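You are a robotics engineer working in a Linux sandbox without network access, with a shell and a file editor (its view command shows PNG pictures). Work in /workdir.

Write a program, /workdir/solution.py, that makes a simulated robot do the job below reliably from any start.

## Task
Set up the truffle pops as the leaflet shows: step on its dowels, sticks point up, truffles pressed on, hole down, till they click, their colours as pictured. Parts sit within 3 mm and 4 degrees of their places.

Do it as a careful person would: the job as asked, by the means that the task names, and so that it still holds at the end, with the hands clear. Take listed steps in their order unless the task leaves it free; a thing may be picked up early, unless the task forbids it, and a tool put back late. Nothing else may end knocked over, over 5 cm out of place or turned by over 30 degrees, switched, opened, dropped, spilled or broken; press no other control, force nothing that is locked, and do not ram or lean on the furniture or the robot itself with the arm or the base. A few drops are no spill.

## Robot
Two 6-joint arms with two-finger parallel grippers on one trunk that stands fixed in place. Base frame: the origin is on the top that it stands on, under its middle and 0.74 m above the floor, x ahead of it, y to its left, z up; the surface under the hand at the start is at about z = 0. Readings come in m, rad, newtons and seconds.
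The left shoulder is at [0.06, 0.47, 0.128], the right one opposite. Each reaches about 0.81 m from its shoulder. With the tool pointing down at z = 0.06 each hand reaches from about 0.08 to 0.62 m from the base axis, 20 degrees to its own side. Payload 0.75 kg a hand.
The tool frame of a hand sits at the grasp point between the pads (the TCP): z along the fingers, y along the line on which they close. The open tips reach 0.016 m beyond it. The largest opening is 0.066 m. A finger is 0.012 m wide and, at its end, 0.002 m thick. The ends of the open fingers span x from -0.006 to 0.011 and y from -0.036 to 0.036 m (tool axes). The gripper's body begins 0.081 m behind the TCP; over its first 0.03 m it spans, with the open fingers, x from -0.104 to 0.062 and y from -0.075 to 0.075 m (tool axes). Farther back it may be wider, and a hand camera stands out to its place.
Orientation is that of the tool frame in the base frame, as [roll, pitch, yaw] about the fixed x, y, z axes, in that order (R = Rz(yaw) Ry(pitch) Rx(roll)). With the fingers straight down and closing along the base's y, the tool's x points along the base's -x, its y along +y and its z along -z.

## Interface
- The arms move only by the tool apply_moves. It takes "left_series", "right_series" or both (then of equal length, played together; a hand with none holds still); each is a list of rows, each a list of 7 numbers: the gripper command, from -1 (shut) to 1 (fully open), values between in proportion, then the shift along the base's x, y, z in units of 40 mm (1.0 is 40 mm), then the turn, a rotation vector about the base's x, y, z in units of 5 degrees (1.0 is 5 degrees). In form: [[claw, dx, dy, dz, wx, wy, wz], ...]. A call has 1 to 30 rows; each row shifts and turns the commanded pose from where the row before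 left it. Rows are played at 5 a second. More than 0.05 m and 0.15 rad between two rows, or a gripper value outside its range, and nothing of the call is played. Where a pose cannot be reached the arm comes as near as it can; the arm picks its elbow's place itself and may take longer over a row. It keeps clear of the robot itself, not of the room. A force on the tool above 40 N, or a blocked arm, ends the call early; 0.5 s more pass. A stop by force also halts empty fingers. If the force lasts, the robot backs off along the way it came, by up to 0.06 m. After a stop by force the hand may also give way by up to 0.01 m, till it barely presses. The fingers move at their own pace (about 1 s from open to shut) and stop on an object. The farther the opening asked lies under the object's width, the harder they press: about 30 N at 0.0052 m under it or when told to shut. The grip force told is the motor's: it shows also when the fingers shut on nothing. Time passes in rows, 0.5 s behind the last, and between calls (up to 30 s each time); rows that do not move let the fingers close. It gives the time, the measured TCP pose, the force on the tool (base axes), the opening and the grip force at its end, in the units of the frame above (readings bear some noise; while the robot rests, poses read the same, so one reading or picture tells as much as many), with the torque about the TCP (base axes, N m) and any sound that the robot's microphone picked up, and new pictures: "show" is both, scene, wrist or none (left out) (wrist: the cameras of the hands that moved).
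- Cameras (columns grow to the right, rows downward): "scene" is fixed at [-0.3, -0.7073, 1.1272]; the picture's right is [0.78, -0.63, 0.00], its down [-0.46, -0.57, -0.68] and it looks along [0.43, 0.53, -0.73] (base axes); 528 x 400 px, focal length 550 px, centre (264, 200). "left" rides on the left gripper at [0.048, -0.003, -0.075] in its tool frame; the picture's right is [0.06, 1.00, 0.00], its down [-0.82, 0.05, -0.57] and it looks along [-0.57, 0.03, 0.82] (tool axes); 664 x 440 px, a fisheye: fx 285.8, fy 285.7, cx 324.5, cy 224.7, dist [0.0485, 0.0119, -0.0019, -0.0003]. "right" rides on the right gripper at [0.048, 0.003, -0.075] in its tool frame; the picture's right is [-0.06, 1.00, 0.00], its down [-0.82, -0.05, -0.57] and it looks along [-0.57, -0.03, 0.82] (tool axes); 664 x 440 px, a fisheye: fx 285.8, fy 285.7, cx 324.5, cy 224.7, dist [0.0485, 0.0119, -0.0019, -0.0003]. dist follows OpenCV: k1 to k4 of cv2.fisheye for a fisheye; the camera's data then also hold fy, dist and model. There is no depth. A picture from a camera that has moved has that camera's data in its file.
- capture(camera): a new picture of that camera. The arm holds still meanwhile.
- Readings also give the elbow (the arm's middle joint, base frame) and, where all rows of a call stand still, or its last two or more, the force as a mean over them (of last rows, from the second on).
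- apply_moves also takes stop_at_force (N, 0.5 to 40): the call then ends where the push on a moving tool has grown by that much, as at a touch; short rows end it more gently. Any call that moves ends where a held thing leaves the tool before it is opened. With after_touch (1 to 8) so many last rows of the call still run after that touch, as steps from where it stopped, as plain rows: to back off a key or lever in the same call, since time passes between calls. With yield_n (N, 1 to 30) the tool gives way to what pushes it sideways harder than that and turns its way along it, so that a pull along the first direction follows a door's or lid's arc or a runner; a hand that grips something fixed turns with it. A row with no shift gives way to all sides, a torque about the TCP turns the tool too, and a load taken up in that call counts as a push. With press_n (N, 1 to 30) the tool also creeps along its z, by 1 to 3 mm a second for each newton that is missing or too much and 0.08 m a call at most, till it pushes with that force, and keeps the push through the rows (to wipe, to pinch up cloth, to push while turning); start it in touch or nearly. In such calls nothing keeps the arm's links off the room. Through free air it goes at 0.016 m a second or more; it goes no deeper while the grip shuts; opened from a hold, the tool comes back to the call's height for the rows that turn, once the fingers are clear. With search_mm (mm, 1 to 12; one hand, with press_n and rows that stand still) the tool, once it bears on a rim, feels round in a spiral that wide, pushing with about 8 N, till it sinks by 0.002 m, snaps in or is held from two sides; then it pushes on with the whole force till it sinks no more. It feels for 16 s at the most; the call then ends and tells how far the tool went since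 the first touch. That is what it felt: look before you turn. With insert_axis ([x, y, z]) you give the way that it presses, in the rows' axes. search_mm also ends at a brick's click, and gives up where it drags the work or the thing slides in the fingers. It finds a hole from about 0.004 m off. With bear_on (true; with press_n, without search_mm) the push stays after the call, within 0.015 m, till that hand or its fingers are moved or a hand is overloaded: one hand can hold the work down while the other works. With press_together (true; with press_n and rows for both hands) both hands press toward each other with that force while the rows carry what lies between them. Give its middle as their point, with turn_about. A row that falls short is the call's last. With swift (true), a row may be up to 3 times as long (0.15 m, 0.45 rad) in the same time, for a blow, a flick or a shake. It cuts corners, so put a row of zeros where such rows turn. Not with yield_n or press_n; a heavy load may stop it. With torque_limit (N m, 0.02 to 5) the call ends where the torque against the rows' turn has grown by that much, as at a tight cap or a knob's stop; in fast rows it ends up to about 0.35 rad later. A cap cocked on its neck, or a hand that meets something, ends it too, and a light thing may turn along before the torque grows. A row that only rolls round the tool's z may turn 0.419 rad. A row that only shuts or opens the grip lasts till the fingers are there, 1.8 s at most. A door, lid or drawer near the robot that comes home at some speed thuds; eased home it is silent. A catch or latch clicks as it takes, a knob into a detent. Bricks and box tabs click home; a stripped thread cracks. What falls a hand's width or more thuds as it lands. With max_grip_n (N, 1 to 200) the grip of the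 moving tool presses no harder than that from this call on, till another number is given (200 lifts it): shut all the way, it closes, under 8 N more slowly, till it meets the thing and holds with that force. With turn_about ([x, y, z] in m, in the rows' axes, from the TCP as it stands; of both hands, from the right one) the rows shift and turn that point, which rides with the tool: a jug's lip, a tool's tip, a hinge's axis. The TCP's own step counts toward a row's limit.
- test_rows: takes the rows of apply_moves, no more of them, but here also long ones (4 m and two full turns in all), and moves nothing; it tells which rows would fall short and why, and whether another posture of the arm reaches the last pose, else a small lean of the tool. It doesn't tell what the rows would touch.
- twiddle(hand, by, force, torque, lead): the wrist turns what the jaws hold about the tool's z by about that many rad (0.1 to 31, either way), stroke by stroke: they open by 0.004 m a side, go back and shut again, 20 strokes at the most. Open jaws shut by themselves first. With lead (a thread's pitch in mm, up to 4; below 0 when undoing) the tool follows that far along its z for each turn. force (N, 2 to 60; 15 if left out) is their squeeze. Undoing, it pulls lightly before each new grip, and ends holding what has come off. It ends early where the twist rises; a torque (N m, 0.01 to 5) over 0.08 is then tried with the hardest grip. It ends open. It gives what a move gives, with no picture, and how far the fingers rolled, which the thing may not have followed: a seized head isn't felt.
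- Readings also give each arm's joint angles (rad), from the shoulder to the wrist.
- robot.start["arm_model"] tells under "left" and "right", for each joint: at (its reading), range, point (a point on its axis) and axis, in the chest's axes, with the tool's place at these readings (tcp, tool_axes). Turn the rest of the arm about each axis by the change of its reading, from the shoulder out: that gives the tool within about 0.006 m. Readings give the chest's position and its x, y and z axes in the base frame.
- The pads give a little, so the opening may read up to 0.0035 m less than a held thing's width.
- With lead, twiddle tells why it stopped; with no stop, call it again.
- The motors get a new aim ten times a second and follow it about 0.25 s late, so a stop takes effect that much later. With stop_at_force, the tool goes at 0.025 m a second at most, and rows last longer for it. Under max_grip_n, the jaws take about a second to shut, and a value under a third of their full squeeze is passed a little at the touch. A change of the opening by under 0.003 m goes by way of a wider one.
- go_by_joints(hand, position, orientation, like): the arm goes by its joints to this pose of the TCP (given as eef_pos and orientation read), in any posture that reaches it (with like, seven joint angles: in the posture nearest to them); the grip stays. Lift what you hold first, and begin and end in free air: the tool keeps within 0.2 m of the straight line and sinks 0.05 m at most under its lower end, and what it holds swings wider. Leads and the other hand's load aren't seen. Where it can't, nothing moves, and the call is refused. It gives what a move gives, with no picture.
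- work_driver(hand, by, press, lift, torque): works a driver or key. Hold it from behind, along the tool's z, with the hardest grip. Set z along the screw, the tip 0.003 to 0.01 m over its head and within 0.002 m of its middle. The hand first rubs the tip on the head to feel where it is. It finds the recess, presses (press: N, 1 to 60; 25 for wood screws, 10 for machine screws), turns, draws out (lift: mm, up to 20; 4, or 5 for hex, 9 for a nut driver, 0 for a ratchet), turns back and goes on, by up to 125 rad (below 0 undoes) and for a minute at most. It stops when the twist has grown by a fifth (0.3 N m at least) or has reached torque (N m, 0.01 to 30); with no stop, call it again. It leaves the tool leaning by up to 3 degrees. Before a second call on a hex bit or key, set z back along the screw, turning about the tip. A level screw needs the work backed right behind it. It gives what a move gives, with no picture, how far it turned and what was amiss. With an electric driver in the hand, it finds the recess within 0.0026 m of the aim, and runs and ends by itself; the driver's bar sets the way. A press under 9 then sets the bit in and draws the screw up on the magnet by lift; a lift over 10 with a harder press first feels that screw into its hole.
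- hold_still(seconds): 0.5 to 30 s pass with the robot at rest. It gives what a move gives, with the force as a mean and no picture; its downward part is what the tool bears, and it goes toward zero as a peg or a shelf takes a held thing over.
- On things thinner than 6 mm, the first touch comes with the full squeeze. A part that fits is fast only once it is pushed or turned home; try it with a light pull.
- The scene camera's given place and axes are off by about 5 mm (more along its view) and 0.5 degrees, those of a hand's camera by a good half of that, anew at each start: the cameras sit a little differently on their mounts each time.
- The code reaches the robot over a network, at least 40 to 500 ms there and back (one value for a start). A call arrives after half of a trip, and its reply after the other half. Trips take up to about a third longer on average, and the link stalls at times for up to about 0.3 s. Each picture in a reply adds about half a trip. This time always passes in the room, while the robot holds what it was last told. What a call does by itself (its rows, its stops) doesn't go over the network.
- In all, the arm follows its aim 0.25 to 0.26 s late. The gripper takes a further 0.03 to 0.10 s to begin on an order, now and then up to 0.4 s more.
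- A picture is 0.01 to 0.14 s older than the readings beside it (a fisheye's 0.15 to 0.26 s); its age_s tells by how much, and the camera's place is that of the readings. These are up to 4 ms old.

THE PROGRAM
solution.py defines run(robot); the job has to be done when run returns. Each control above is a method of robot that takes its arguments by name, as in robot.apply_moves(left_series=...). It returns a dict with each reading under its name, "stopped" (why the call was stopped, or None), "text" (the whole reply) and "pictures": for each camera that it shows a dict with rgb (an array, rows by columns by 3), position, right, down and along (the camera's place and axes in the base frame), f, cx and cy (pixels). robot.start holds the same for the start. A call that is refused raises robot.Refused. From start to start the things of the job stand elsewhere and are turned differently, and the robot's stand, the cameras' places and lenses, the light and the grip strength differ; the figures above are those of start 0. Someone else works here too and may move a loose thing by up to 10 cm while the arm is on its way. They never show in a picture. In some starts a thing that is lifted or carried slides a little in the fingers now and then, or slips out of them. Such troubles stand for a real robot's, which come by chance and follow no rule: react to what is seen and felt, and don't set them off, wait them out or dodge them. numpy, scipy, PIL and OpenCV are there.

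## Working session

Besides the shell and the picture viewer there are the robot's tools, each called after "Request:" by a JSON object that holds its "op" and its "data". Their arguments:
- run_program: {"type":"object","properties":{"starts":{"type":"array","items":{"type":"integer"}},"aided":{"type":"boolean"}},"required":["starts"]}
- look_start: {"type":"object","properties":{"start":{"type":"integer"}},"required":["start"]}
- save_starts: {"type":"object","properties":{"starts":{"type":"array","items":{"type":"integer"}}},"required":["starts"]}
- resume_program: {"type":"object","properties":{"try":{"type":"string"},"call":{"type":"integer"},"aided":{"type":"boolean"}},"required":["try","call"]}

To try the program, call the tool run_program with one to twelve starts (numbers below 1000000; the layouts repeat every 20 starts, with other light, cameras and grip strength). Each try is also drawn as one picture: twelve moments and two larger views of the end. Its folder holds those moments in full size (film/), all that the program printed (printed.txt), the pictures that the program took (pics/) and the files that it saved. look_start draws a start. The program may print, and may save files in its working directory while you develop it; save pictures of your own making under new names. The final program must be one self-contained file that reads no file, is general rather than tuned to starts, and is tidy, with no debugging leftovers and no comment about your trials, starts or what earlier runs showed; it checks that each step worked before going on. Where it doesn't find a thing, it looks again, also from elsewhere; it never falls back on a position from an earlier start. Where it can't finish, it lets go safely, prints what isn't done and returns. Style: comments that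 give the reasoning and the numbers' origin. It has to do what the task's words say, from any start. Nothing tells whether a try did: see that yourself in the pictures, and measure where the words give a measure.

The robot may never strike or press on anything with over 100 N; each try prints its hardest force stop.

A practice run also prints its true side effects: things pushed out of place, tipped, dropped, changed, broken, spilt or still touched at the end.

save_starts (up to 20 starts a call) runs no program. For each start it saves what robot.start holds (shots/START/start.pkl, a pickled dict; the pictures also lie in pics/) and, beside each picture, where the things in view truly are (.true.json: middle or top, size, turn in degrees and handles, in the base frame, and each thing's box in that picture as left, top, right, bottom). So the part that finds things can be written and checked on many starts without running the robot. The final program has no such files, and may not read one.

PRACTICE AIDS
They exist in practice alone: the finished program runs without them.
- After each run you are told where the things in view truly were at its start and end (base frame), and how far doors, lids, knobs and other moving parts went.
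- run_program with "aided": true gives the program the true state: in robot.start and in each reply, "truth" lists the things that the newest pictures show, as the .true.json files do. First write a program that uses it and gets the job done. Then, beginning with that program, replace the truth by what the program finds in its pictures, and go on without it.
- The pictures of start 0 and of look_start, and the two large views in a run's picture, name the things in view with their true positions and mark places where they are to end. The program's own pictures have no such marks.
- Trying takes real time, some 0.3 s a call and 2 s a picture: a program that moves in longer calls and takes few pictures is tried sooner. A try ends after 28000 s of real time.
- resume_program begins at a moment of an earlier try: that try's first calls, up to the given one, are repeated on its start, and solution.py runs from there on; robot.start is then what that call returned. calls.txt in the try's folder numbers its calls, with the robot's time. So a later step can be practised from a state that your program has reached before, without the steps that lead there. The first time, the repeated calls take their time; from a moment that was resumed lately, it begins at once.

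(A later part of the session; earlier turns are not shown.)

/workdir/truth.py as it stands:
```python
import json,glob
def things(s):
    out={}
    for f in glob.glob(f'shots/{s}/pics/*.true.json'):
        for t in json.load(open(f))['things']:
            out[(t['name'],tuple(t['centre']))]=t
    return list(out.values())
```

```bash
cd /workdir && cat src/50_arm.py src/60_room.py
```

```text
# ---------------------------------------------------------------------------
# What is known: the arms' errors and the blocks' poses, in one Kalman filter
# ---------------------------------------------------------------------------

HANDS = ("left", "right")


class Belief:
    """Each picture of a block corrects both the block's pose and the arm that took it.

    The hands lie up to 6 degrees from their readings. That is put down to an offset of each
    joint, sag under gravity, an offset of the tool, play in the gears and the reading's noise.
    """

    OFFSET, SAG, TOOL, PLAY, NOISE = (slice(6 * i, 6 * i + 6) for i in range(5))
    ARM_SPREAD = np.r_[np.array([1, 1, 1, 2.5, 1.5, 2.5]) * DEG,
                       [1e-6, 0.015, 0.015, 0.015, 0.02, 1e-6],
                       [0.001] * 3, [0.4 * DEG] * 3,
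                       np.array([0.1, 0.08, 0.1, 0.4, 0.4, 0.25]) * DEG,
                       [0.0003] * 3, [0.08 * DEG] * 3]
    PAD_X = 0.0029  # the middle of the pads, which is the tool's origin here, from the given TCP

    def __init__(self, chains):
        self.chains = chains
        self.part = {hand: slice(30 * i, 30 * i + 30) for i, hand in enumerate(HANDS)}
        self.part.update({name: slice(60 + 6 * i, 66 + 6 * i) for i, name in enumerate(SIZE)})
        self.spread = np.diag(np.r_[self.ARM_SPREAD, self.ARM_SPREAD, np.ones(18)] ** 2)
        self.errors = {hand: np.zeros(30) for hand in HANDS}
        for errors in self.errors.values():
            errors[self.TOOL][0] = self.PAD_X
        self.blocks = {}

    def _joint_errors(self, hand, joints):
        errors, lever = self.errors[hand], self.chains[hand].forward(joints)[1][2]
        return errors[self.OFFSET] + errors[self.PLAY] - errors[self.SAG] * lever

    def _tool_error(self, hand):
        return nudge(self.errors[hand][self.TOOL] + self.errors[hand][self.NOISE])

    def tool(self, hand, joints):
        """Where the tool truly is at these joint readings."""
        return self.chains[hand].forward(joints + self._joint_errors(hand, joints))[0] @ self._tool_error(hand)

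    def joints(self, hand, tool):
        """The joint readings at which the tool truly has this pose."""
        joints = self.chains[hand].joints(tool @ inv(self._tool_error(hand)))
        return joints - self._joint_errors(hand, joints)

    def moved(self, hand, way):
        """The play is new after some 10 cm of travel, the noise at every reading."""
        keep = np.ones(len(self.spread))
        mine = keep[self.part[hand]]
        mine[self.PLAY], mine[self.NOISE] = np.exp(-(way + 0.002) / 0.1), 0
        self.errors[hand] *= mine
        self.spread *= np.outer(keep, keep)
        self.spread[self.part[hand], self.part[hand]] += np.diag((1 - mine ** 2) * self.ARM_SPREAD ** 2)

    def place(self, name, frame):
        """Begin anew with a block that was found roughly; it lies about level."""
        part = self.part[name]
        self.blocks[name] = frame
        self.spread[part, :] = self.spread[:, part] = 0
        self.spread[part, part] = np.diag(np.square([0.012, 0.012, 0.001, 0.8 * DEG, 0.8 * DEG, 5 * DEG]))

    def touched(self, name, by):
        """The block may have been shifted by about so much."""
        part = self.part[name]
        self.spread[part, part] += np.diag(np.square(by * np.array([1, 1, 0.1, 1, 1, 8])))

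    def fit(self, arm, view, name, shape):
        """Fit a block to the arm's newest picture; nothing is learnt from it yet."""
        block, tool = self.blocks[name], arm.tool
        jacobian = self.chains[arm.hand].forward(arm.joints)[1]
        own_axes = np.kron(np.eye(2), tool[:3, :3])
        lever = np.eye(6)
        lever[:3, 3:] = np.cross(block[:3, 3] - tool[:3, 3], np.eye(3))
        effect = np.zeros((6, len(self.spread)))
        effect[:, self.part[name]] = np.eye(6)
        effect[:, self.part[arm.hand]] = -np.kron(np.eye(2), block[:3, :3].T) @ lever @ np.hstack(
            [jacobian, -jacobian * jacobian[2], own_axes, jacobian, own_axes])
        spread = effect @ self.spread @ effect.T
        guess = inv(view.frame) @ block
        doubt = np.sqrt(np.diag(spread)[:3].max() + 0.01 * np.diag(spread)[3:].max())
        fit = Fit(view, shape, guess, spread, min(45, 6 + 3 * doubt * view.focal[0] / norm(guess[:3, 3])))
        fit.gain, fit.learnt = self.spread @ effect.T @ inv(spread), spread - fit.spread
        return fit

    def learn(self, fit):
        change = fit.gain @ fit.change
        self.spread -= fit.gain @ fit.learnt @ fit.gain.T
        self.spread = (self.spread + self.spread.T) / 2
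        for hand in HANDS:
            self.errors[hand] += change[self.part[hand]]
        for name in self.blocks:
            self.blocks[name] = self.blocks[name] @ nudge(change[self.part[name]])


# ---------------------------------------------------------------------------
# Moving an arm
# ---------------------------------------------------------------------------

WIDEST = 0.066


class Setback(Exception):
    """A step didn't work out; the job lets go safely, looks again and tries anew."""


def between(start, end, share, hand_length=0.2):
    """A pose on the way from one to another. The wrist goes straight, so it stays in reach."""
    axes = turn(share * turn_of(end[:3, :3] @ start[:3, :3].T)) @ start[:3, :3]
    wrists = [frame[:3, 3] - hand_length * frame[:3, 2] for frame in (start, end)]
    return pose(wrists[0] + share * (wrists[1] - wrists[0]) + hand_length * axes[:, 2], axes)


def path_through(frames, pace):
    """Poses at most `pace` and 0.11 rad apart, from behind the first frame to the last."""
    path = []
    for start, end in zip(frames, frames[1:]):
        change = nudge_of(inv(start) @ end)
        count = int(np.ceil(max(norm(change[:3]) / pace, norm(change[3:]) / 0.11, 1e-9)))
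        path += [between(start, end, (i + 1) / count) for i in range(count)]
    return path


class Arm:
    """One arm with its gripper and camera. All its poses are true ones, not readings."""

    # A joint stays put till its command is this far ahead (friction over stiffness), in rad.
    SLACK = np.array([5.0, 9.5, 8.5, 2.5, 2.0, 1.5]) / 1000
    STIFFNESS = np.array([65.0, 135, 160, 100, 115, 60])  # N m per rad

    def __init__(self, robot, hand, belief):
        self.robot, self.hand, self.belief = robot, hand, belief
        self.chain = belief.chains[hand]
        self.grip, self.view = 1.0, None
        self._take(robot.start)
        self.command, self.trust = self.reading, 0
        # The given mount is some millimetres off; find_mount mends that.
        self.mount = pose(-X * belief.PAD_X) @ inv(self.reading) @ View(robot.start["pictures"][hand]).frame

    def _take(self, reply):
        def read(name):
            return np.array(reply[f"{self.hand}_{name}"], float)
        self.reading = pose(read("eef_pos"), Rotation.from_euler("xyz", read("orientation")).as_matrix())
        self.joints = self.chain.joints(self.reading)
        self.force, self.opening = read("contact_force"), float(read("opening"))

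    @property
    def tool(self):
        return self.belief.tool(self.hand, self.joints)

    @property
    def camera(self):
        return self.tool @ self.mount

    def look(self):
        """A picture, with fresh readings since a resting arm still creeps a little."""
        return self._play([[self.grip] + [0.0] * 6], show="wrist") and self.view

    def find_mount(self, view):
        """Fit the camera's place on the hand to the open fingers' outline."""
        doubt = np.diag(np.square([0.004] * 3 + [0.3 * DEG] * 3))
        fit = Fit(view, fingers_shape(self.opening), inv(self.mount), doubt, 35)
        found = fit.support[[1, 2, 4, 5]].min() > 60
        if found:
            self.mount = inv(fit.pose)
        return found

    def _play(self, rows, show=None, **options):
        """Play rows in calls of 30, up to a stop. Gives the last reply."""
        self.heard = ""
        for first in range(0, len(rows), 30):
            if show and first + 30 >= len(rows):
                options["show"] = show
            reply = self.robot.apply_moves(**{f"{self.hand}_series": rows[first:first + 30]}, **options)
            before = self.reading
            self._take(reply)
            way = nudge_of(inv(before) @ self.reading)
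            self.belief.moved(self.hand, norm(way[:3]) + 0.2 * norm(way[3:]))
            self.heard += reply["text"]
            if reply["stopped"]:
                break
        if self.hand in (reply.get("pictures") or {}):
            self.view = View(reply["pictures"][self.hand])
            self.view.frame = self.camera
        return reply

    def _send(self, joint_path, **options):
        """Command a series of joint angles. Gives why the arm stopped early, or None."""
        frames = [self.command] + [self.chain.forward(joints)[0] for joints in joint_path]
        frames = frames[:1] + path_through(frames, 0.045)
        rows = [[self.grip, *((b[:3, 3] - a[:3, 3]) / 0.04).tolist(),
                 *(turn_of(b[:3, :3] @ a[:3, :3].T) / (5 * DEG)).tolist()] for a, b in zip(frames, frames[1:])]
        stopped = self._play(rows, **options)["stopped"]
        self.command = frames[-1]
        if stopped:  # the robot has then put its command about where the tool is
            self.command, self.trust = self.reading, 0
        return stopped

    def _leading(self, waypoints, pace):
        """Joint commands along a path that lead by the slack, and the joint angles at its end."""
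        path = path_through([self.tool, *waypoints], pace)
        joints = np.array([self.joints] + [self.belief.joints(self.hand, frame) for frame in path])
        lead = self.SLACK * np.clip(np.diff(joints, axis=0) * len(path) / 0.001, -1, 1)
        return list(joints[1:] + lead), joints[-1]

    def go(self, *waypoints, pace=0.035, look=False, free=True, **options):
        """Move through poses and come to rest at the last, `pace` m a row.

        The last row takes the lead away, or the arm would creep on. Where a move through `free`
        air ends tells where the robot's command lies, which no reading gives.
        """
        commands, end = self._leading(waypoints, pace)
        stopped = self._send(commands + commands[-1:] + [end], show="wrist" if look else None, **options)
        if free and not stopped:
            self.trust += 1
            far_off = norm(self.reading[:3, 3] - self.command[:3, 3]) > 0.003
            self.command = between(self.command, self.reading, 0.9 if far_off else max(0.4, 1 / self.trust))
        return stopped

    def push(self, target, newtons, rows=8):
        """Move toward a pose while a downward push builds up, hold it, and ease off.

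        A command that simply lay deeper would push more than half as hard sideways, since the
        joints give unevenly. So each joint is sent ahead by its own share of the load.
        """
        end = self.belief.joints(self.hand, target)
        torques = -self.chain.forward(end)[1][2]
        lead = self.SLACK * np.clip((end - self.joints) / 0.001, -1, 1)
        load = end - self.joints + newtons * torques / self.STIFFNESS
        commands = [self.joints + lead + load * min(1, (i + 1) / rows) for i in range(rows + 1)]
        return self._send(commands)

    def ease(self):
        """Take the load off without moving."""
        self._send([self.joints])

    def set_grip(self, opening, newtons=200, look=False):
        self.grip = float(np.clip(2 * opening / WIDEST - 1, -1, 1))
        self._play([[self.grip] + [0.0] * 6] * 2, show="wrist" if look else None, max_grip_n=newtons)


# ---------------------------------------------------------------------------
# Keeping clear of things
# ---------------------------------------------------------------------------


def hand_boxes(opening):
    """The hand as boxes (lowest and highest corner) in the tool's frame.

    Measured in side views from the other hand: wedge-shaped fingers, their carriages, the rail,
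    the small camera, the large housing opposite it, and the wrist.
    """
    depth = np.array([16, 8, 0, -10, -20, -30, -40, -57]) / 1000
    width = np.array([7.5, 10.5, 14, 18, 22, 26, 31]) / 1000
    thickness = np.array([5, 8.5, 13, 17.5, 21.5, 25, 28]) / 1000
    boxes = []
    for side in (-1, 1):
        for near, far, x, y in [*zip(depth, depth[1:], width, thickness), (-0.057, -0.081, 0.022, 0.030)]:
            across = sorted([side * opening / 2, side * (opening / 2 + y)])
            boxes.append([[-x, across[0], far], [x, across[1], near]])
    boxes += [[[-0.038, -0.077, -0.115], [0.028, 0.077, -0.081]],
              [[0.028, -0.012, -0.096], [0.064, 0.012, -0.070]],
              [[-0.115, -0.026, -0.160], [-0.038, 0.026, -0.103]],
              [[-0.040, -0.040, -0.230], [0.040, 0.040, -0.115]]]
    return np.array(boxes)


def beads(points, radius):
    """Obstacles are balls: rows of x, y, z and radius."""
    points = np.reshape(points, (-1, 3))
    return np.c_[points, np.full(len(points), radius)]


def block_beads(frame, size):
    steps = [np.linspace(-s / 2, s / 2, int(s / 0.011) + 2) for s in size[:2]]
    return beads(carry(frame, [[x, y, 0] for x in steps[0] for y in steps[1]]), 0.001)


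def stick_beads(foot, way):
    return beads(foot + np.outer(np.linspace(0.002, STICK_LENGTH - 0.002, 13), way), STICK_RADIUS)


def clearance(tool, boxes, obstacles, floor=BOARD_Z):
    """The least gap between boxes that ride on the tool and the obstacles, up to 3 cm."""
    local = carry(inv(tool), obstacles[:, :3])
    near = np.all((local > boxes[:, 0].min(axis=0) - 0.045) & (local < boxes[:, 1].max(axis=0) + 0.045), axis=1)
    outside = np.maximum(boxes[:, 0] - local[near, None], local[near, None] - boxes[:, 1])
    gaps = norm(np.maximum(outside, 0), axis=2) + np.minimum(outside.max(axis=2), 0) - obstacles[near, 3:]
    body = boxes[boxes[:, 1, 2] < -0.025] * tool[2, :3]  # the fingertips may come near the floor
    return min(gaps.min(initial=0.03), tool[2, 3] + body.min(axis=1).sum(axis=1).min() - floor)
```

```bash
cd /workdir && cat src/70_bench.py dev.py x1.py build.py
```

```text
# ---------------------------------------------------------------------------
# The bench: what lies where, looking for it, and getting about
# ---------------------------------------------------------------------------


class Truffle:
    def __init__(self, middle, flavour):
        self.middle, self.flavour = middle, flavour
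        self.hole = -UP  # the way its hole faces, till it has been seen


class Bench:
    def __init__(self, robot):
        self.robot = robot
        chest = robot.start["chest position"]
        self.belief = Belief({hand: Chain(robot.start["arm_model"][hand], chest) for hand in HANDS})
        self.arms = [Arm(robot, hand, self.belief) for hand in HANDS]
        self.blocks = self.belief.blocks
        self.step_on = False
        self.filled = set(range(len(SLOTS)))  # slots of the holder that have a stick
        self.planted, self.topped = set(), set()  # places that have a stick, and a truffle
        self.truffles = []  # those that lie loose
        self.flavours, self.leaflet_x = None, 0.57
        self.loads = {}  # for a hand that holds something: its name and boxes round it

    def other(self, arm):
        return self.arms[arm is self.arms[0]]

    def hole(self, place):
        return carry(self.blocks["stand"], PLACES[place])

    def tip(self, place):
        return carry(self.blocks["stand"], PLACES[place] + UP * (STICK_LENGTH - HOLE_DEPTH))

    def slot_foot(self, slot):
        return carry(self.blocks["holder"], SLOTS[slot] - UP * 0.021)

    def shape(self, name):
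        return {"stand": stand_shape(self.step_on, self.planted), "step": step_shape,
                "holder": holder_shape(self.filled)}[name]

    # -- getting about ------------------------------------------------------

    def obstacles(self, arm=None, but=()):
        """All that a hand must miss, leaving out what it is about to touch."""
        found = {name: block_beads(frame, SIZE[name]) for name, frame in self.blocks.items()}
        if self.step_on:
            found["step"] = block_beads(self.blocks["stand"] @ STEP_SEAT, SIZE["step"])
        for slot in self.filled if "holder" in self.blocks else ():
            found["slot", slot] = stick_beads(self.slot_foot(slot), UP)
        for place in self.planted:
            found["stick", place] = stick_beads(self.tip(place), -UP)
        for place in self.topped:
            found["pop", place] = beads(self.tip(place), TRUFFLE_RADIUS + 0.001)
        for truffle in self.truffles:
            found[truffle] = beads(truffle.middle, TRUFFLE_RADIUS + 0.002)
        heights = np.arange(0, 0.32, 0.02)
        found["leaflet"] = beads([[self.leaflet_x + 0.01 + 0.25 * z, y, z]  # it leans back
                                  for z in heights for y in np.arange(-0.3, 0.4, 0.02)], 0.01)
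        found["trunk"] = beads(np.outer(heights, UP), 0.05)
        if arm is not None:
            other = self.other(arm)
            boxes = hand_boxes(other.opening)
            inside = boxes[:, :1] + (boxes[:, 1:] - boxes[:, :1]) * list(itertools.product((0, 0.5, 1), repeat=3))
            found["hand"] = beads(carry(other.tool, inside), 0.015)
        return np.concatenate([balls for key, balls in found.items() if key not in but])

    def boxes(self, arm, opening=None):
        boxes = hand_boxes(arm.opening if opening is None else opening)
        return np.concatenate([boxes, self.loads[arm.hand]]) if arm.hand in self.loads else boxes

    @staticmethod
    def lifted(arm, frame, z):
        """The pose raised to at least z, and drawn toward the shoulder if that is out of reach."""
        frame = at_height(frame, max(z, frame[2, 3]))
        wrist = arm.chain.to_wrist(frame)
        room = np.sqrt((arm.chain.upper + arm.chain.fore - 0.006) ** 2 - wrist[2] ** 2)
        return pose(level(heading(wrist)) * min(0, room - norm(wrist[:2]))) @ frame

    def travel(self, arm, target, look=False):
        """Rise, cross and come down, at the least height that clears everything by 2 cm."""
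        start, obstacles, boxes = arm.tool, self.obstacles(arm), self.boxes(arm)
        routes = []
        for z in np.arange(min(start[2, 3], target[2, 3], 0.26), 0.29, 0.02):
            first, last = (arm.chain.joints(self.lifted(arm, frame, z)) for frame in (start, target))
            count = int(np.abs((last - first) / [0.06, 0.06, 0.08, 0.1, 0.1, 0.1]).max()) + 2
            crossing = [arm.chain.forward(joints)[0] for joints in np.linspace(first, last, count)]
            gap = min(clearance(frame, boxes, obstacles) for frame in crossing)
            routes.append((gap - 0.02 * z, z, crossing))
            if gap > 0.02:
                break
        _, z, crossing = max(routes, key=lambda route: route[0])
        rise, fall = ([self.lifted(arm, frame, h) for h in np.arange(frame[2, 3], z, 0.03)] for frame in (start, target))
        if arm.go(*rise[1:], *crossing[::3], crossing[-1], *fall[:0:-1], target, look=look):
            raise Setback(f"the {arm.hand} arm was stopped on its way")

    def approaches(self, arm, point, opening, obstacles, rise, leans, depth=0.0, azimuths=None):
        """Tool poses that have `point` at `depth` along the fingers, with their merit, best first.

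        Merit is the gap to the obstacles, up to 12 mm, less a little for leaning and for
        turning the wrist. The pose must be in reach from `rise` higher, too.
        """
        ahead = heading(point - arm.chain.shoulder)
        boxes, found = hand_boxes(opening), []
        obstacles = obstacles[norm(obstacles[:, :2] - point[:2], axis=1) < 0.24]
        for lean in leans:
            for azimuth in ahead + np.arange(-150, 151, 15) * DEG if azimuths is None else azimuths:
                tool = pose(point, tool_axes(azimuth, lean * DEG)) @ pose(-UP * depth)
                if min(arm.chain.spare(tool), arm.chain.spare(raised(tool, rise))) > 0:
                    gap = min(clearance(raised(tool, h), boxes, obstacles) for h in (0, 0.015, 0.035))
                    twist = angle(level(azimuth), level(ahead))
                    found.append((min(gap, 0.012) - 0.002 * twist - 0.0001 * abs(lean), tool))
        return sorted(found, key=lambda item: -item[0])

    def park(self, arm):
        side = np.sign(arm.chain.shoulder[1])
        rest = pose([0.30, side * 0.42, 0.23], tool_axes(-side * 12 * DEG, 10 * DEG))
        if norm(rest[:3, 3] - arm.tool[:3, 3]) > 0.02:
            self.travel(arm, rest)

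    # -- looking --------------------------------------------------------------

    def viewpoint(self, arm, point, height, lean=0, swing=0):
        """A pose whose camera, `height` above `point`, sees it just above the fingertips."""
        azimuth = heading(point - arm.chain.shoulder) + np.sign(arm.chain.shoulder[1]) * swing * DEG
        for more in np.arange(0, 60, 4):
            axes = tool_axes(azimuth, (lean + more) * DEG)
            sight = axes @ [-np.sin(12 * DEG), 0, np.cos(12 * DEG)]
            tool = pose(point + sight * height / sight[2] - axes @ arm.mount[:3, 3], axes)
            if arm.chain.spare(tool) > 0.005:
                return tool
        raise Setback(f"the {arm.hand} hand can't look at {point.round(2)}")

    def sight(self, arm, name, least=150):
        """Learn from the arm's newest picture where a block is. False if it isn't there."""
        fit = self.belief.fit(arm, arm.view, name, self.shape(name))
        good = fit.edge_count >= least and fit.surprise < 7
        if good:
            self.belief.learn(fit)
            arm.view.frame = arm.camera
        return good

    def rough(self, view, name):
        frame = find_block(view, name, self.blocks.get("stand") if name == "step" else None)
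        if frame is not None:
            self.belief.place(name, frame)
        return frame is not None

    def recognise(self, arm, name):
        """Find a block afresh in the arm's newest picture. The holes tell the stand's front."""
        before = self.blocks.get(name)
        if not self.rough(arm.view, name):
            return False
        ways = [self.blocks[name], self.blocks[name] @ pose(axes=turn(UP * np.pi))]
        if before is not None:
            ways.sort(key=lambda frame: -frame[:3, 0] @ before[:3, 0])
        holes = []
        for self.blocks[name] in ways[:2 if name == "stand" else 1]:
            holes.append(self.belief.fit(arm, arm.view, name, self.shape(name)).hole_count)
        self.blocks[name] = ways[int(np.argmax(holes))]
        return (max(holes) >= 2 or name == "holder" or self.step_on) and self.sight(arm, name, least=250)

    def nearest_arm(self, point):
        return min(self.arms, key=lambda arm: norm(point - arm.chain.shoulder))

    def sweep(self, arms):
        """Look down on the whole bench, strip by strip; yields the arm after each picture."""
        for arm in arms:
            self.park(self.other(arm))
            side = np.sign(arm.chain.shoulder[1])
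            for x, y in ((0.16, 0.1), (0.29, 0.1), (0.42, 0.14), (0.44, 0.38), (0.33, 0.38), (0.21, 0.32)):
                azimuth = -side * (0 if x > 0.25 or y < 0.2 else 20) * DEG
                self.travel(arm, pose([x, side * y, 0.22], tool_axes(azimuth, 2 * DEG)), look=True)
                yield arm

    def locate(self, name):
        """Find a block: where it was last, where the scene camera shows it, then everywhere."""
        for source in ("memory", "scene"):
            if source == "scene":
                for arm in self.arms:
                    self.park(arm)
                self.rough(View(self.robot.capture(camera="scene")["pictures"]["scene"]), name)
            if name in self.blocks and self.look_at(name):
                return
        for arm in self.sweep(self.arms):
            if self.rough(arm.view, name) and self.look_at(name, arm):
                return
        raise Setback(f"the {name} isn't to be seen")

    def look_at(self, name, arm=None):
        middle = self.blocks[name][:3, 3]
        arm = arm or self.nearest_arm(middle)
        self.park(self.other(arm))
        self.travel(arm, self.viewpoint(arm, middle, 0.26, swing=30), look=True)
        return self.recognise(arm, name)

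    def note_truffles(self, view):
        """Bring the list of loose truffles up to date with a picture."""
        for middle, ball in find_truffles(view):
            on_block = any(np.all(np.abs(carry(inv(frame), middle)[:2]) < SIZE[name][:2] / 2 + 0.005)
                           for name, frame in self.blocks.items())
            if on_block or middle[0] > self.leaflet_x - 0.01 or angle(middle - view.frame[:3, 3], -UP) > 50 * DEG:
                continue
            known = [t for t in self.truffles if t.flavour == ball.flavour and norm((t.middle - middle)[:2]) < 0.028]
            if known:
                known[0].middle = middle
            else:
                self.truffles.append(Truffle(middle, ball.flavour))

    def survey(self):
        """Find the blocks, learn both arms' errors on the stand, and read the leaflet."""
        for arm in self.arms:
            mounted = arm.find_mount(View(self.robot.start["pictures"][arm.hand]))
            self.park(arm)
            if not arm.find_mount(arm.look()) and not mounted:
                raise Setback(f"the {arm.hand} camera doesn't show its fingers")
        scene = View(self.robot.capture(camera="scene")["pictures"]["scene"])
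        for name in SIZE:
            self.rough(scene, name)
        for name in ("holder", "stand", "step"):
            self.locate(name)
        for arm in self.arms:
            self.park(self.other(arm))
            for height, lean, swing in ((0.2, 0, 70), (0.15, 25, 30), (0.17, 10, -35)):
                self.travel(arm, self.viewpoint(arm, self.blocks["stand"][:3, 3], height, lean, swing), look=True)
                self.sight(arm, "stand") or self.recognise(arm, "stand")
                self.note_truffles(arm.view)
        for arm in self.sweep(self.arms[::-1]):
            self.note_truffles(arm.view)
            self.note_leaflet(arm.view)
            if self.flavours and len(self.truffles) >= len(PLACES):
                break

    def note_leaflet(self, view):
        reading = read_leaflet(view)
        if reading:
            self.flavours = reading[0]
            print("leaflet", view.frame[:3, 3], reading[1].mean(0), angle(reading[1][0], reading[1][3]))

# ---- dev hooks ----
import pickle, time, os, sys, traceback
cv2.setNumThreads(1)
np.set_printoptions(suppress=True, linewidth=200, precision=3)
mm = lambda v: (np.asarray(v) * 1000).round(1)
class DevRobot:
    def __init__(s, robot):
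        s.r = robot; s.start = robot.start; s.Refused = robot.Refused; s.n = 0; s.t = 0; s.truth = {}; s.last = robot.start; s.pics = []
    def __getattr__(s, name):
        def f(**kw):
            r = getattr(s.r, name)(**kw); s.n += 1; s.t = r.get('t', s.t); s.last = r
            if 'truth' in r: s.truth = r['truth']
            for c, p in (r.get('pictures') or {}).items():
                p['id'] = f'{s.n:04d}_{c}'; os.makedirs('im', exist_ok=True)
                cv2.imwrite(f'im/{p["id"]}.jpg', np.asarray(p['rgb'])[..., ::-1], [cv2.IMWRITE_JPEG_QUALITY, 97, cv2.IMWRITE_JPEG_SAMPLING_FACTOR, cv2.IMWRITE_JPEG_SAMPLING_FACTOR_444])
            x = [l for l in r['text'].split('\n') if not l.startswith(('left_', 'right_', 'chest', 't:', 'taken', 'left joints', 'right joints', 'truth'))]
            if x: say('   >>', ' | '.join(x)[:260])
            return r
        return f
DR = None
LOGF = None
def say(*a):
    global LOGF
    if LOGF is None: LOGF = open('log.txt', 'w')
    print(f'[{DR.n} {DR.t:.0f}]', *a, file=LOGF, flush=True)
def tr(name, near):
    c = [t for t in DR.truth if name in t['name']]
    if not c: return None
    t = min(c, key=lambda t: norm(t['centre'] - near))
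    return f"TRUE d{mm(t['centre'] - near)} z{t['centre'][2]} yaw{t['yaw']} tilt{t['tilt']}" if norm(t['centre'] - near) < .03 else None
def note(tag, view, **kw):
    with open('notes.pkl', 'ab') as f: pickle.dump(dict(tag=tag, id=view.id, frame=view.frame, **kw), f)
_vi = View.__init__
def _v(s, p): _vi(s, p); s.id = p.get('id')
View.__init__ = _v
_bf = Belief.fit
def _f(s, arm, view, name, shape):
    F = _bf(s, arm, view, name, shape)
    say(f'      fit {arm.hand[0]} {name} e{F.edge_count} h{F.hole_count} s{F.surprise:.1f}', mm(F.change[:3]), (F.change[3:] / DEG).round(1))
    return F
Belief.fit = _f
class P_(pickle.Pickler):
    def persistent_id(s, o):
        if isinstance(o, DevRobot): return 'robot'
        if isinstance(o, View): return 'none'
        if isinstance(o, type) and globals().get(o.__name__) is o and o.__module__ == Arm.__module__: return 'c' + o.__name__
class U_(pickle.Unpickler):
    def persistent_load(s, i): return DR if i == 'robot' else None if i == 'none' else globals()[i[1:]]
def ckpt(job):
    os.makedirs('ck', exist_ok=True)
    with open(f'ck/{DR.n}.pkl', 'wb') as f: P_(f).dump((job, DR.n))
def begin(robot, cls, resume=None):
    global DR
    DR = DevRobot(robot)
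    if resume:
        job, DR.n = U_(open('/workdir/runs/' + resume, 'rb')).load(); return job
    return cls(DR)
def settle(b,arm,name,target,tol=.0007,n=4):
    for i in range(n):
        arm.go(target(),pace=.015,look=True);b.sight(arm,name)
        e=target()[:3,3]-arm.tool[:3,3];say('settle',mm(e),(turn_of(target()[:3,:3]@arm.tool[:3,:3].T)/DEG).round(1))
        if norm(e[:2])<tol:break
def run(robot):
    b=begin(robot,Bench);b.survey()
    say('cpu',time.process_time())
    for n in('stand','step'):say(n,tr(n,b.blocks[n][:3,3]),heading(b.blocks[n][:,0])/DEG,b.blocks[n][:3,2])
    say(tr('stick',b.slot_foot(0)+UP*.05))
    for t in b.truffles:say(t.flavour,mm(t.middle),tr('truffle',t.middle))
    ckpt(b)
    arm=b.arms[0];obs=b.arms[1];b.park(obs)
    S=b.blocks['step'];az=heading(S[:,0])
    g=b.approaches(arm,carry(S,-UP*.008),.066,b.obstacles(but=['step']),.06,[10,15,20],azimuths=[az,az+np.pi])[0][1]
    G=inv(pose(S[:3,3],turn(UP*az)))@g
    b.travel(arm,raised(g,.05),look=True);b.sight(arm,'step')
    settle(b,arm,'step',lambda:b.blocks['step']@G,.001)
    arm.set_grip(0);say('opening',arm.opening,tr('step',carry(b.blocks['step'],-UP*.015)))
    H=inv(arm.tool)@b.blocks.pop('step')
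    def inhand():
        nonlocal H
        F=Fit(arm.view,step_shape,inv(arm.mount)@H,np.diag(np.square([.002]*3+[2*DEG]*3)),15);H=arm.mount@F.pose
        say('inhand',F.edge_count,F.hole_count,mm(F.change[:3]),(F.change[3:]/DEG).round(1),tr('step',carry(arm.tool@H,-UP*.015)),arm.force)
    arm.go(raised(arm.tool,.05),pace=.015,look=True);inhand()
    seats=[STEP_SEAT@pose(axes=turn(UP*a)) for a in(0,np.pi)]
    seat=max(seats,key=lambda s:arm.chain.spare(b.blocks['stand']@s@inv(H)))
    tg=lambda h:b.blocks['stand']@raised(seat,h)@inv(H)
    b.travel(arm,tg(.05),look=True);b.sight(arm,'stand');inhand()
    settle(b,arm,'stand',lambda:tg(.019));inhand();ckpt(b)
    rel=lambda:(lambda n:(mm(n[:3]),(n[3:]/DEG).round(1)))(nudge_of(inv(b.blocks['stand']@seat)@arm.tool@H))
    arm.go(tg(0),pace=.003,look=True,free=False);b.sight(arm,'stand');inhand();say('rel',*rel())
    for F in(4,8,14):
        arm.push(tg(0),F);say('push',F,arm.force,*rel())
    arm.ease();arm.look();b.sight(arm,'stand');inhand();say('rel',*rel())
    arm.set_grip(.066);b.step_on=True;b.belief.touched('stand',.001);arm.go(raised(arm.tool,.07),look=True);b.sight(arm,'stand')
    say(tr('step',carry(b.blocks['stand']@seat,-UP*.015)))
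    c=b.blocks['stand'][:3,3];a=heading(c-obs.chain.shoulder)
    b.travel(obs,pose(c-level(a)*.2+UP*.09,tool_axes(a,38*DEG)),look=True);b.sight(obs,'stand')
    for slot,place,lean in((0,3,10),(1,2,25),(2,5,0)):
        ckpt(b)
        arm.set_grip(.024)
        g=b.approaches(arm,b.slot_foot(slot)+UP*.078,.024,b.obstacles(but=[('slot',slot)]),.1,[lean],depth=.005)[0][1];G=inv(pose(b.slot_foot(slot)))@g
        tg=lambda:pose(b.slot_foot(slot))@G
        b.travel(arm,raised(g,.06),look=True);b.sight(arm,'holder')
        settle(b,arm,'holder',tg);note('pregrasp',arm.view,foot=b.slot_foot(slot))
        arm.set_grip(0,look=True);say('opening',arm.opening,tr('stick',b.slot_foot(slot)+UP*.05));b.filled.discard(slot)
        H=inv(arm.tool)@pose(b.slot_foot(slot));H[1,3]=0
        arm.go(raised(arm.tool,.03),pace=.006,free=False);say(arm.force);arm.go(raised(arm.tool,.085),look=True);say('lifted',tr('stick',carry(arm.tool@H,UP*.05)))
        b.loads['left']=np.array([[p-.006,p+.006] for p in carry(H,np.outer(np.linspace(0,.1,9),UP))])
        R=b.approaches(arm,b.hole(place)+UP*.058,.02,b.obstacles(arm),.05,[lean],depth=.005)[0][1][:3,:3]
        tg=lambda h:pose(b.hole(place)+UP*h,R)@pose(-H[:3,3])
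        b.travel(arm,tg(.03),look=True);b.sight(arm,'stand')
        settle(b,arm,'stand',lambda:tg(.008));obs.look();b.sight(obs,'stand')
        for a in b.arms:note('stick',a.view,T=arm.tool@H)
        say('hover',tr('stick',carry(arm.tool@H,UP*.05)));ckpt(b)
        for h in(-.004,-.012,-.018):
            arm.go(tg(h),pace=.003,free=False,look=True);say('down',h,mm((arm.tool@H)[:3,3]-b.hole(place)),arm.force,tr('stick',b.hole(place)+UP*.03))
        for F in(3,7,12):
            arm.push(tg(-.02),F);say('push',F,mm((arm.tool@H)[:3,3]-b.hole(place)),arm.force,tr('stick',b.hole(place)+UP*.03))
        arm.ease();arm.set_grip(.02);b.planted.add(place);b.loads={};arm.go(raised(arm.tool,.06),pace=.015,look=True);b.sight(arm,'stand');say('done',tr('stick',b.hole(place)+UP*.03))
    ckpt(b)
import glob,sys
src=''.join(open(f).read() for f in sorted(glob.glob('/workdir/src/*.py'))).rstrip()+'\n'
if 'final' not in sys.argv:
    src+='\n\n'+open('/workdir/dev.py').read()
    for a in sys.argv[1:]: src+='\n'+(open(a).read() if a.endswith('.py') else a)+'\n'
open('/workdir/solution.py','w').write(src)
compile(src,'solution.py','exec')
```

```bash
cd /workdir && grep -v ' fit ' runs/006_start2/log.txt | cut -c1-200 | tail -75; ls runs/006_start2 runs/006_start2/im | head -120
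```

```text
[21 77] cocoa [ 472.7 -197.4   27. ] TRUE d[-1.7  2.4  2. ] z0.029 yaw-165.0 tilt0
[21 77] almond [445.1  -0.8  27. ] TRUE d[-3.1  1.8  2. ] z0.029 yaw-14.0 tilt0
[21 77] almond [ 456.8 -288.8   27. ] TRUE d[-1.8  0.8  2. ] z0.029 yaw159.0 tilt0
[21 77] raspberry [ 198.2 -429.5   27. ] TRUE d[  2.8  -4.5 -12. ] z0.015 yaw172.0 tilt127
[24 88] settle [-0.5 -2.5  1.7] [-0.2 -0.4 -0.1]
[25 89] settle [0.2 1.1 1.2] [0.3 0.1 0.4]
[26 91] settle [-0.1 -0.3  1.6] [ 0.  -0.   0.1]
[27 93] opening 0.0435 TRUE d[-2.8  0.5  0.3] z0.029 yaw-90.0 tilt0
[28 95] inhand 666 3 [-1.3  0.4  0.2] [ 0.5  0.4 -0.1] TRUE d[-2.3  2.2 -0.2] z0.071 yaw-90.0 tilt0 [ 6.8 -8.2 -1.6]
[29 98] inhand 448 4 [ 1.7  0.1 -0.2] [0.1 0.4 0.2] TRUE d[-2.8 -1.2  2.6] z0.112 yaw-79.0 tilt0 [ 1.4 -2.9 -2.4]
[30 100] settle [ 1.2  0.2 -3.2] [ 0.3  0.1 -0.3]
[31 102] settle [ 1.6  0.6 -0.4] [0.1 0.1 0.1]
[32 104] settle [-0.  -1.7  1. ] [-0.3  0.1  0.2]
[33 105] settle [ 0.5 -0.8  0.3] [-0.3  0.   0. ]
[33 105] inhand 392 4 [ 0.  0. -0.] [ 0.1 -0.  -0. ] TRUE d[-3.3 -0.4  2.1] z0.074 yaw-80.0 tilt2 [-1.4  2.2 -3.9]
[34 108] inhand 0 0 [0. 0. 0.] [0. 0. 0.] TRUE d[-3.5 -0.2  2.8] z0.058 yaw-79.0 tilt2 [-1.4  1.4 -2.4]
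[34 108] rel [-0.2  0.3  2. ] [ 0.1  0.2 -0. ]
[35 111] push 4 [-0.5  1.9  5.4] [-0.1  0.1 -0.2] [-0.   0.3  0.1]
[36 114] push 8 [-1.9  5.8 10.1] [-0.6  0.1 -0.9] [ 0.1 -0.3  0.1]
[37 116] push 14 [ 0.7 -7.2 11.4] [-0.1  0.3 -1.4] [-0.2  0.3 -0.2]
[39 118] inhand 0 0 [0. 0. 0.] [0. 0. 0.] TRUE d[-3.2 -0.4  3.3] z0.055 yaw-80.0 tilt1 [ 1.2 -5.3 -1.9]
[39 118] rel [ 0.1  0.6 -1.5] [-0.2  0.2 -0.3]
[41 122] TRUE d[-3.  -1.9  1.1] z0.054 yaw-80.0 tilt2
[45 135] settle [ 2.8 -0.5 -1.4] [ 0.6 -0.9  0.1]
[46 136] settle [-0.8  0.4 -0.8] [0.6 0.2 0.3]
[47 138] settle [ 0.9 -1.1  0.1] [ 0.1 -0.4  0.4]
[48 140] settle [-0.4  0.3 -0.2] [0.1 0.1 0. ]
[49 141] opening 0.0034 TRUE d[-0.5  3.2 -3.6] z0.07 yaw-90.0 tilt1
[50 144] [ 1.8 -0.8 -0.5]
[51 146] lifted TRUE d[-1.5  3.2 -3.8] z0.182 yaw-92.0 tilt1
[53 151] settle [ 0.6 -1.3  0.3] [-0.1 -0.1 -0.5]
[54 153] settle [ 0.3 -1.1  1.2] [-0.2 -0.2 -0.5]
[55 154] settle [-0.2  0.7  0.2] [ 0.3 -0.1 -0.5]
[56 156] settle [-0.3  0.7  0.4] [ 0.2  0.1 -0.1]
[57 157] hover TRUE d[ 0.1  0.1 -2.5] z0.122 yaw-87.0 tilt1
[58 159] down -0.004 [-0.4  0.8 -5.4] [ 0.2 -2.   0.3] TRUE d[-0.6  0.4 12.1] z0.109 yaw-88.0 tilt1
[59 161] down -0.012 [ -0.3   0.6 -12.8] [ 0.4 -4.1  0.8] TRUE d[-0.6  0.4  5.1] z0.102 yaw-88.0 tilt1
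[60 163] down -0.018 [  0.1  -1.7 -14.5] [0.  0.2 5.9] TRUE d[-0.6 -0.6  3.1] z0.1 yaw-88.0 tilt1
[61 166] push 3 [  0.5  -3.6 -15.5] [-0.3  2.6 16.2] TRUE d[-0.6 -0.6  3.1] z0.1 yaw-89.0 tilt2
[62 168] push 7 [  0.1  -1.5 -19.7] [-1.8 -0.7 16.4] TRUE d[-0.6 -0.6  3.1] z0.1 yaw-89.0 tilt1
[63 171] push 12 [ -0.4   1.9 -20.2] [-0.1 -3.2 17.4] TRUE d[-0.6  1.4  3.1] z0.1 yaw-90.0 tilt2
[66 176] done TRUE d[-2.   1.4  3.3] z0.1 yaw-90.0 tilt4
[70 189] settle [ 0.  -0.4 -0.3] [-1.  -1.3  0. ]
[71 191] opening 0.0037 TRUE d[-1.2  3.5 -3.8] z0.07 yaw-89.0 tilt0
[72 193] [ 2.1 -0.7 -1. ]
[73 195] lifted TRUE d[-0.8  3.5 -3.7] z0.182 yaw-89.0 tilt2
[76 206] settle [-0.7 -1.9  0. ] [-1.1 -0.6  0.1]
[77 208] settle [ 0.4  0.7 -0.4] [-0.5 -0.   0.1]
[78 210] settle [ 0.9 -0.8  1.3] [-0.1 -0.4 -0. ]
[79 211] settle [ 0.1 -0.3 -0.3] [-0.2 -0.1  0.1]
[80 212] hover TRUE d[ 0.7 -2.  -0.6] z0.125 yaw89.0 tilt1
[81 215] down -0.004 [ 0.4  0.8 -4.2] [1.3 0.1 0.2] TRUE d[ 1.6 -1.6 14.7] z0.112 yaw89.0 tilt1
[82 217] down -0.012 [  0.2   0.8 -11.9] [-0.3  1.4 -0.2] TRUE d[ 1.6 -1.6  6.7] z0.104 yaw88.0 tilt1
[83 219] down -0.018 [  0.5  -1.7 -13.8] [-0.4  1.4  4.3] TRUE d[ 1.6 -2.6  4.7] z0.102 yaw86.0 tilt3
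[84 222] push 3 [  1.   -2.4 -15.3] [-1.3  0.2 13.4] TRUE d[ 1.6 -3.6  3.7] z0.101 yaw85.0 tilt3
[85 224] push 7 [  0.4  -2.  -18.4] [-0.5  1.7 17. ] TRUE d[ 1.6 -2.6  3.7] z0.101 yaw85.0 tilt2
[86 227] push 12 [  0.5   3.  -24.8] [ 0.6 -2.3 17.4] TRUE d[ 1.6 -0.6  3.7] z0.101 yaw84.0 tilt1
[89 231] done TRUE d[-0.  -0.6  3.8] z0.101 yaw85.0 tilt3
[92 239] settle [ 1.5 -0.2 -2.3] [0.2 0.1 0.4]
[93 241] settle [ 0.2  0.3 -1.4] [0.3 0.3 0.3]
[94 242] opening 0.0037 TRUE d[-2.2  3.6 -3.9] z0.07 yaw-90.0 tilt1
[95 245] [-1.8  0.8 -0.6]
[96 247] lifted TRUE d[-2.2  2.8 -4. ] z0.183 yaw-90.0 tilt1
[98 253] settle [ 1.  -0.1  1.7] [-0.1  0.  -0.1]
[99 254] settle [ 0.7 -0.4  1.3] [-0.1 -0.1 -0.1]
[100 256] settle [-0.1  0.9  1.2] [ 0.1  0.1 -0.1]
[101 257] settle [0.3 0.1 0.9] [ 0.  -0.2 -0.1]
[102 259] hover TRUE d[ 1.6 -0.4 -3. ] z0.093 yaw-89.0 tilt1
[103 261] down -0.004 [ 0.1  0.8 -3.6] [-0.8  2.9 -0.8] TRUE d[ 2.3 -0.8 13.1] z0.082 yaw-89.0 tilt1
[104 263] down -0.012 [  0.5   0.9 -12.2] [-0.6  2.6 -0.9] TRUE d[2.3 0.2 5.1] z0.074 yaw-88.0 tilt1
[105 264] down -0.018 [  1.   -0.1 -13.7] [-1.5  5.2  0.8] TRUE d[ 2.3 -0.8  3.1] z0.072 yaw-88.0 tilt1
[106 267] push 3 [  1.7  -1.7 -14.3] [ 1.7  0.5 13.7] TRUE d[ 2.3 -0.8  3.1] z0.072 yaw-88.0 tilt2
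[107 270] push 7 [  1.2  -1.3 -18.4] [ 2.5 -2.4 17.1] TRUE d[ 2.3 -0.8  3.1] z0.072 yaw-88.0 tilt2
[108 272] push 12 [  0.8   2.8 -25.7] [ 1.8 -2.1 15.4] TRUE d[2.3 0.2 3.1] z0.072 yaw-87.0 tilt1
[111 277] done TRUE d[-0.8  1.2  5. ] z0.074 yaw-87.0 tilt5
runs/006_start2:
calls.txt
ck
film
film.png
im
log.txt
notes.pkl
pics
printed.txt
solution.py

runs/006_start2/im:
0002_left.jpg
0004_right.jpg
0005_scene.jpg
0006_left.jpg
0007_left.jpg
0008_left.jpg
0009_left.jpg
0010_left.jpg
0011_left.jpg
0013_right.jpg
0014_right.jpg
0015_right.jpg
0016_right.jpg
0017_right.jpg
0018_right.jpg
0019_right.jpg
0020_right.jpg
0021_right.jpg
0023_left.jpg
0024_left.jpg
0025_left.jpg
0026_left.jpg
0028_left.jpg
0029_left.jpg
0030_left.jpg
0031_left.jpg
0032_left.jpg
0033_left.jpg
0034_left.jpg
0039_left.jpg
0041_left.jpg
0042_right.jpg
0044_left.jpg
0045_left.jpg
0046_left.jpg
0047_left.jpg
0048_left.jpg
0049_left.jpg
0051_left.jpg
0052_left.jpg
0053_left.jpg
0054_left.jpg
0055_left.jpg
0056_left.jpg
0057_right.jpg
0058_left.jpg
0059_left.jpg
0060_left.jpg
0066_left.jpg
0069_left.jpg
0070_left.jpg
0071_left.jpg
0073_left.jpg
0075_left.jpg
0076_left.jpg
0077_left.jpg
0078_left.jpg
0079_left.jpg
0080_right.jpg
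0081_left.jpg
0082_left.jpg
0083_left.jpg
0089_left.jpg
0091_left.jpg
0092_left.jpg
0093_left.jpg
0094_left.jpg
0096_left.jpg
0097_left.jpg
0098_left.jpg
0099_left.jpg
0100_left.jpg
0101_left.jpg
0102_right.jpg
0103_left.jpg
0104_left.jpg
0105_left.jpg
0111_left.jpg
```

```bash
cd /workdir && cat mont.py ld.py; cd runs/006_start2/im && python3 /workdir/mont.py 2 1 0041_left.jpg 0042_right.jpg 0060_left.jpg 0066_left.jpg 0102_right.jpg 0111_left.jpg; ls /workdir/v; cat ../printed.txt | tail -20
```

```text
import sys,cv2,numpy as np,os
def mont(ims,cols,out,scale=1,labels=None):
    o=[]
    for i,im in enumerate(ims):
        if isinstance(im,str):
            l=os.path.basename(im); im=cv2.imread(im)
        else: l=''
        if labels: l=str(labels[i])
        im=cv2.resize(im,None,fx=scale,fy=scale,interpolation=cv2.INTER_CUBIC if scale>1 else cv2.INTER_AREA) if scale!=1 else im.copy()
        cv2.putText(im,l,(4,14),0,0.45,(0,255,255),1); o.append(im)
    h=max(i.shape[0] for i in o);w=max(i.shape[1] for i in o)
    o=[cv2.copyMakeBorder(i,0,h-i.shape[0],0,w-i.shape[1],0) for i in o]
    while len(o)%cols:o.append(o[0]*0)
    cv2.imwrite(out,np.vstack([np.hstack(o[i:i+cols]) for i in range(0,len(o),cols)]))
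if __name__=='__main__':
    mont(sys.argv[3:],int(sys.argv[1]),'v/m.png',float(sys.argv[2]))
import glob,pickle,sys
for f in sorted(glob.glob('/workdir/src/*.py')): exec(compile(open(f).read(),f,'exec'))
from mont import mont
from truth import things
np.set_printoptions(suppress=True,linewidth=190,precision=2)
m.png
m2.png
scenes0.png
scenes1.png
scenes2.png
scenes3.png
leaflet [ 0.106 -0.091  0.307] [ 0.863  0.002 -0.503] 0.13176321230421972
leaflet [ 0.236 -0.1    0.3  ] [ 0.776  0.019 -0.626] 0.17442660638941465
leaflet [ 0.369 -0.135  0.299] [ 0.561  0.139 -0.811] 0.22894546285567138
```

View /workdir/v/m.png

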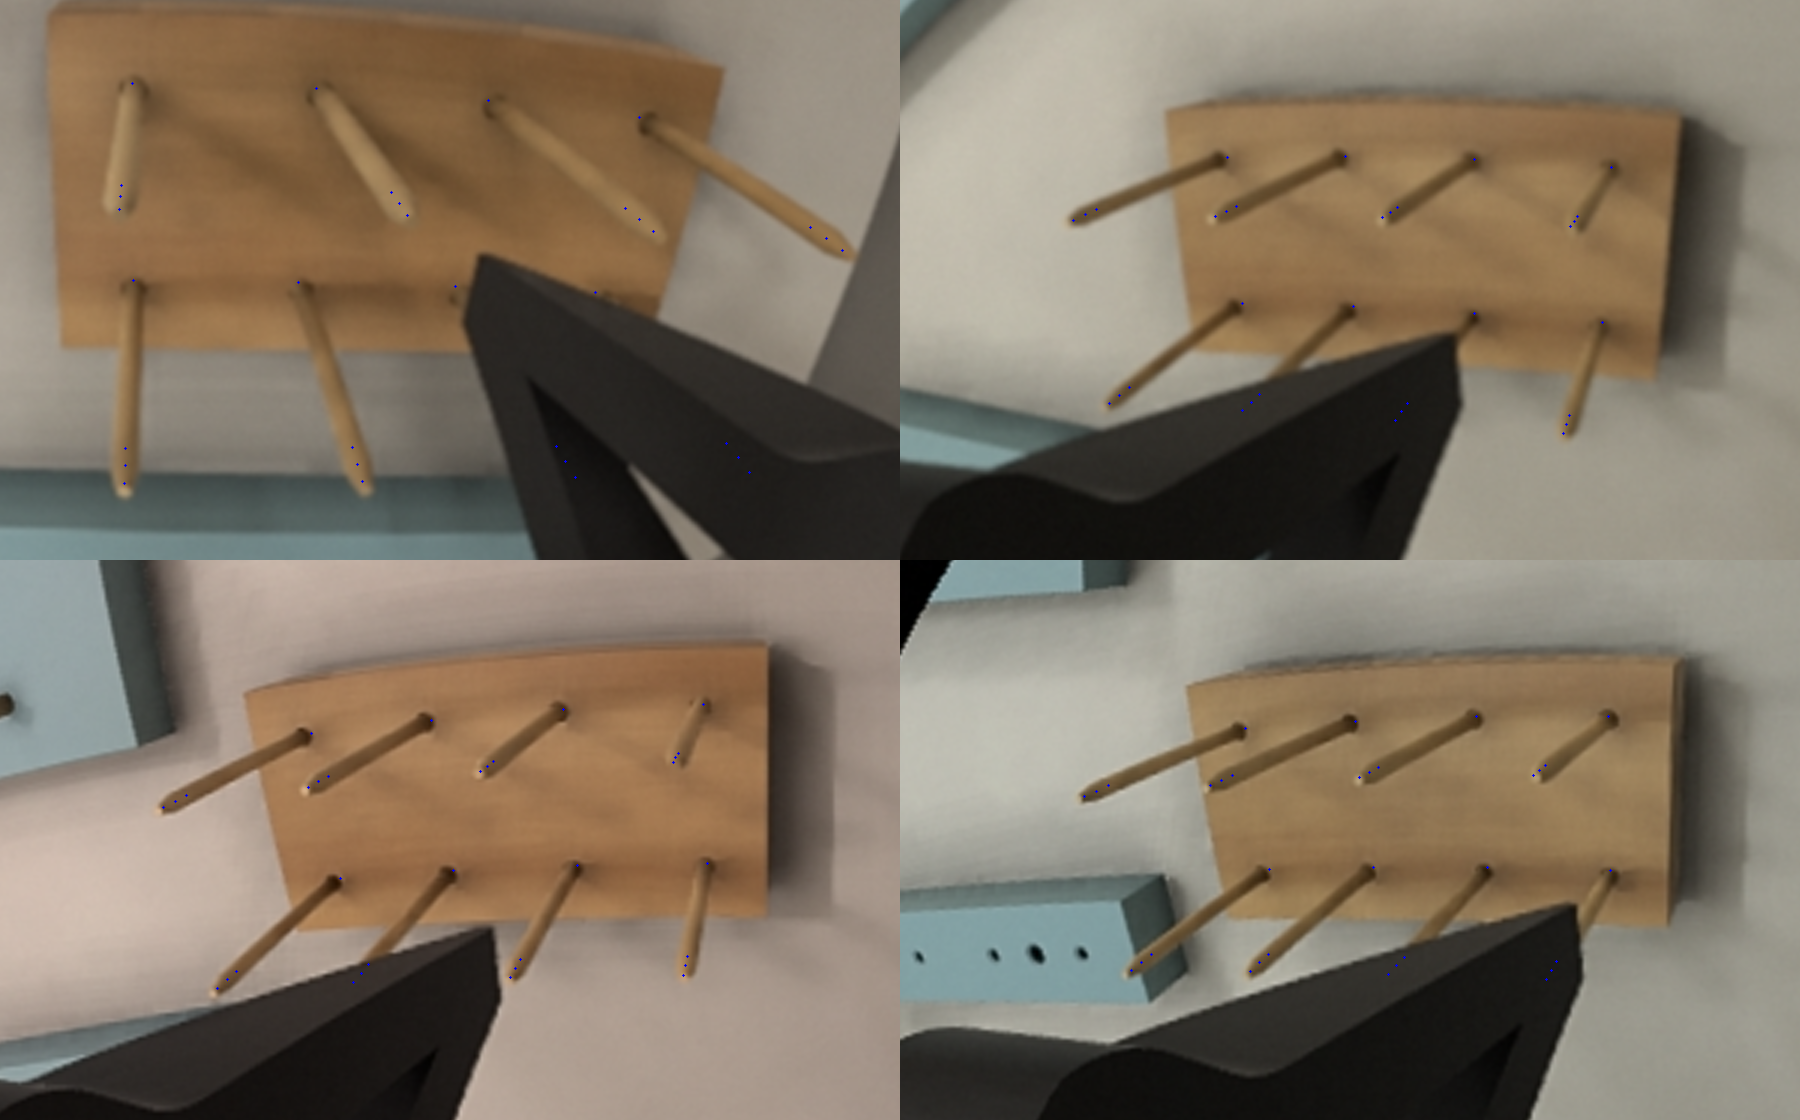

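```bash
cd /workdir && sed -i "s#'v/m.png'#'/workdir/v/m.png'#" mont.py; cd runs/006_start2/im && python3 /workdir/mont.py 2 1 0041_left.jpg 0042_right.jpg 0060_left.jpg 0066_left.jpg 0102_right.jpg 0111_left.jpg
```

```text
(no output)
```

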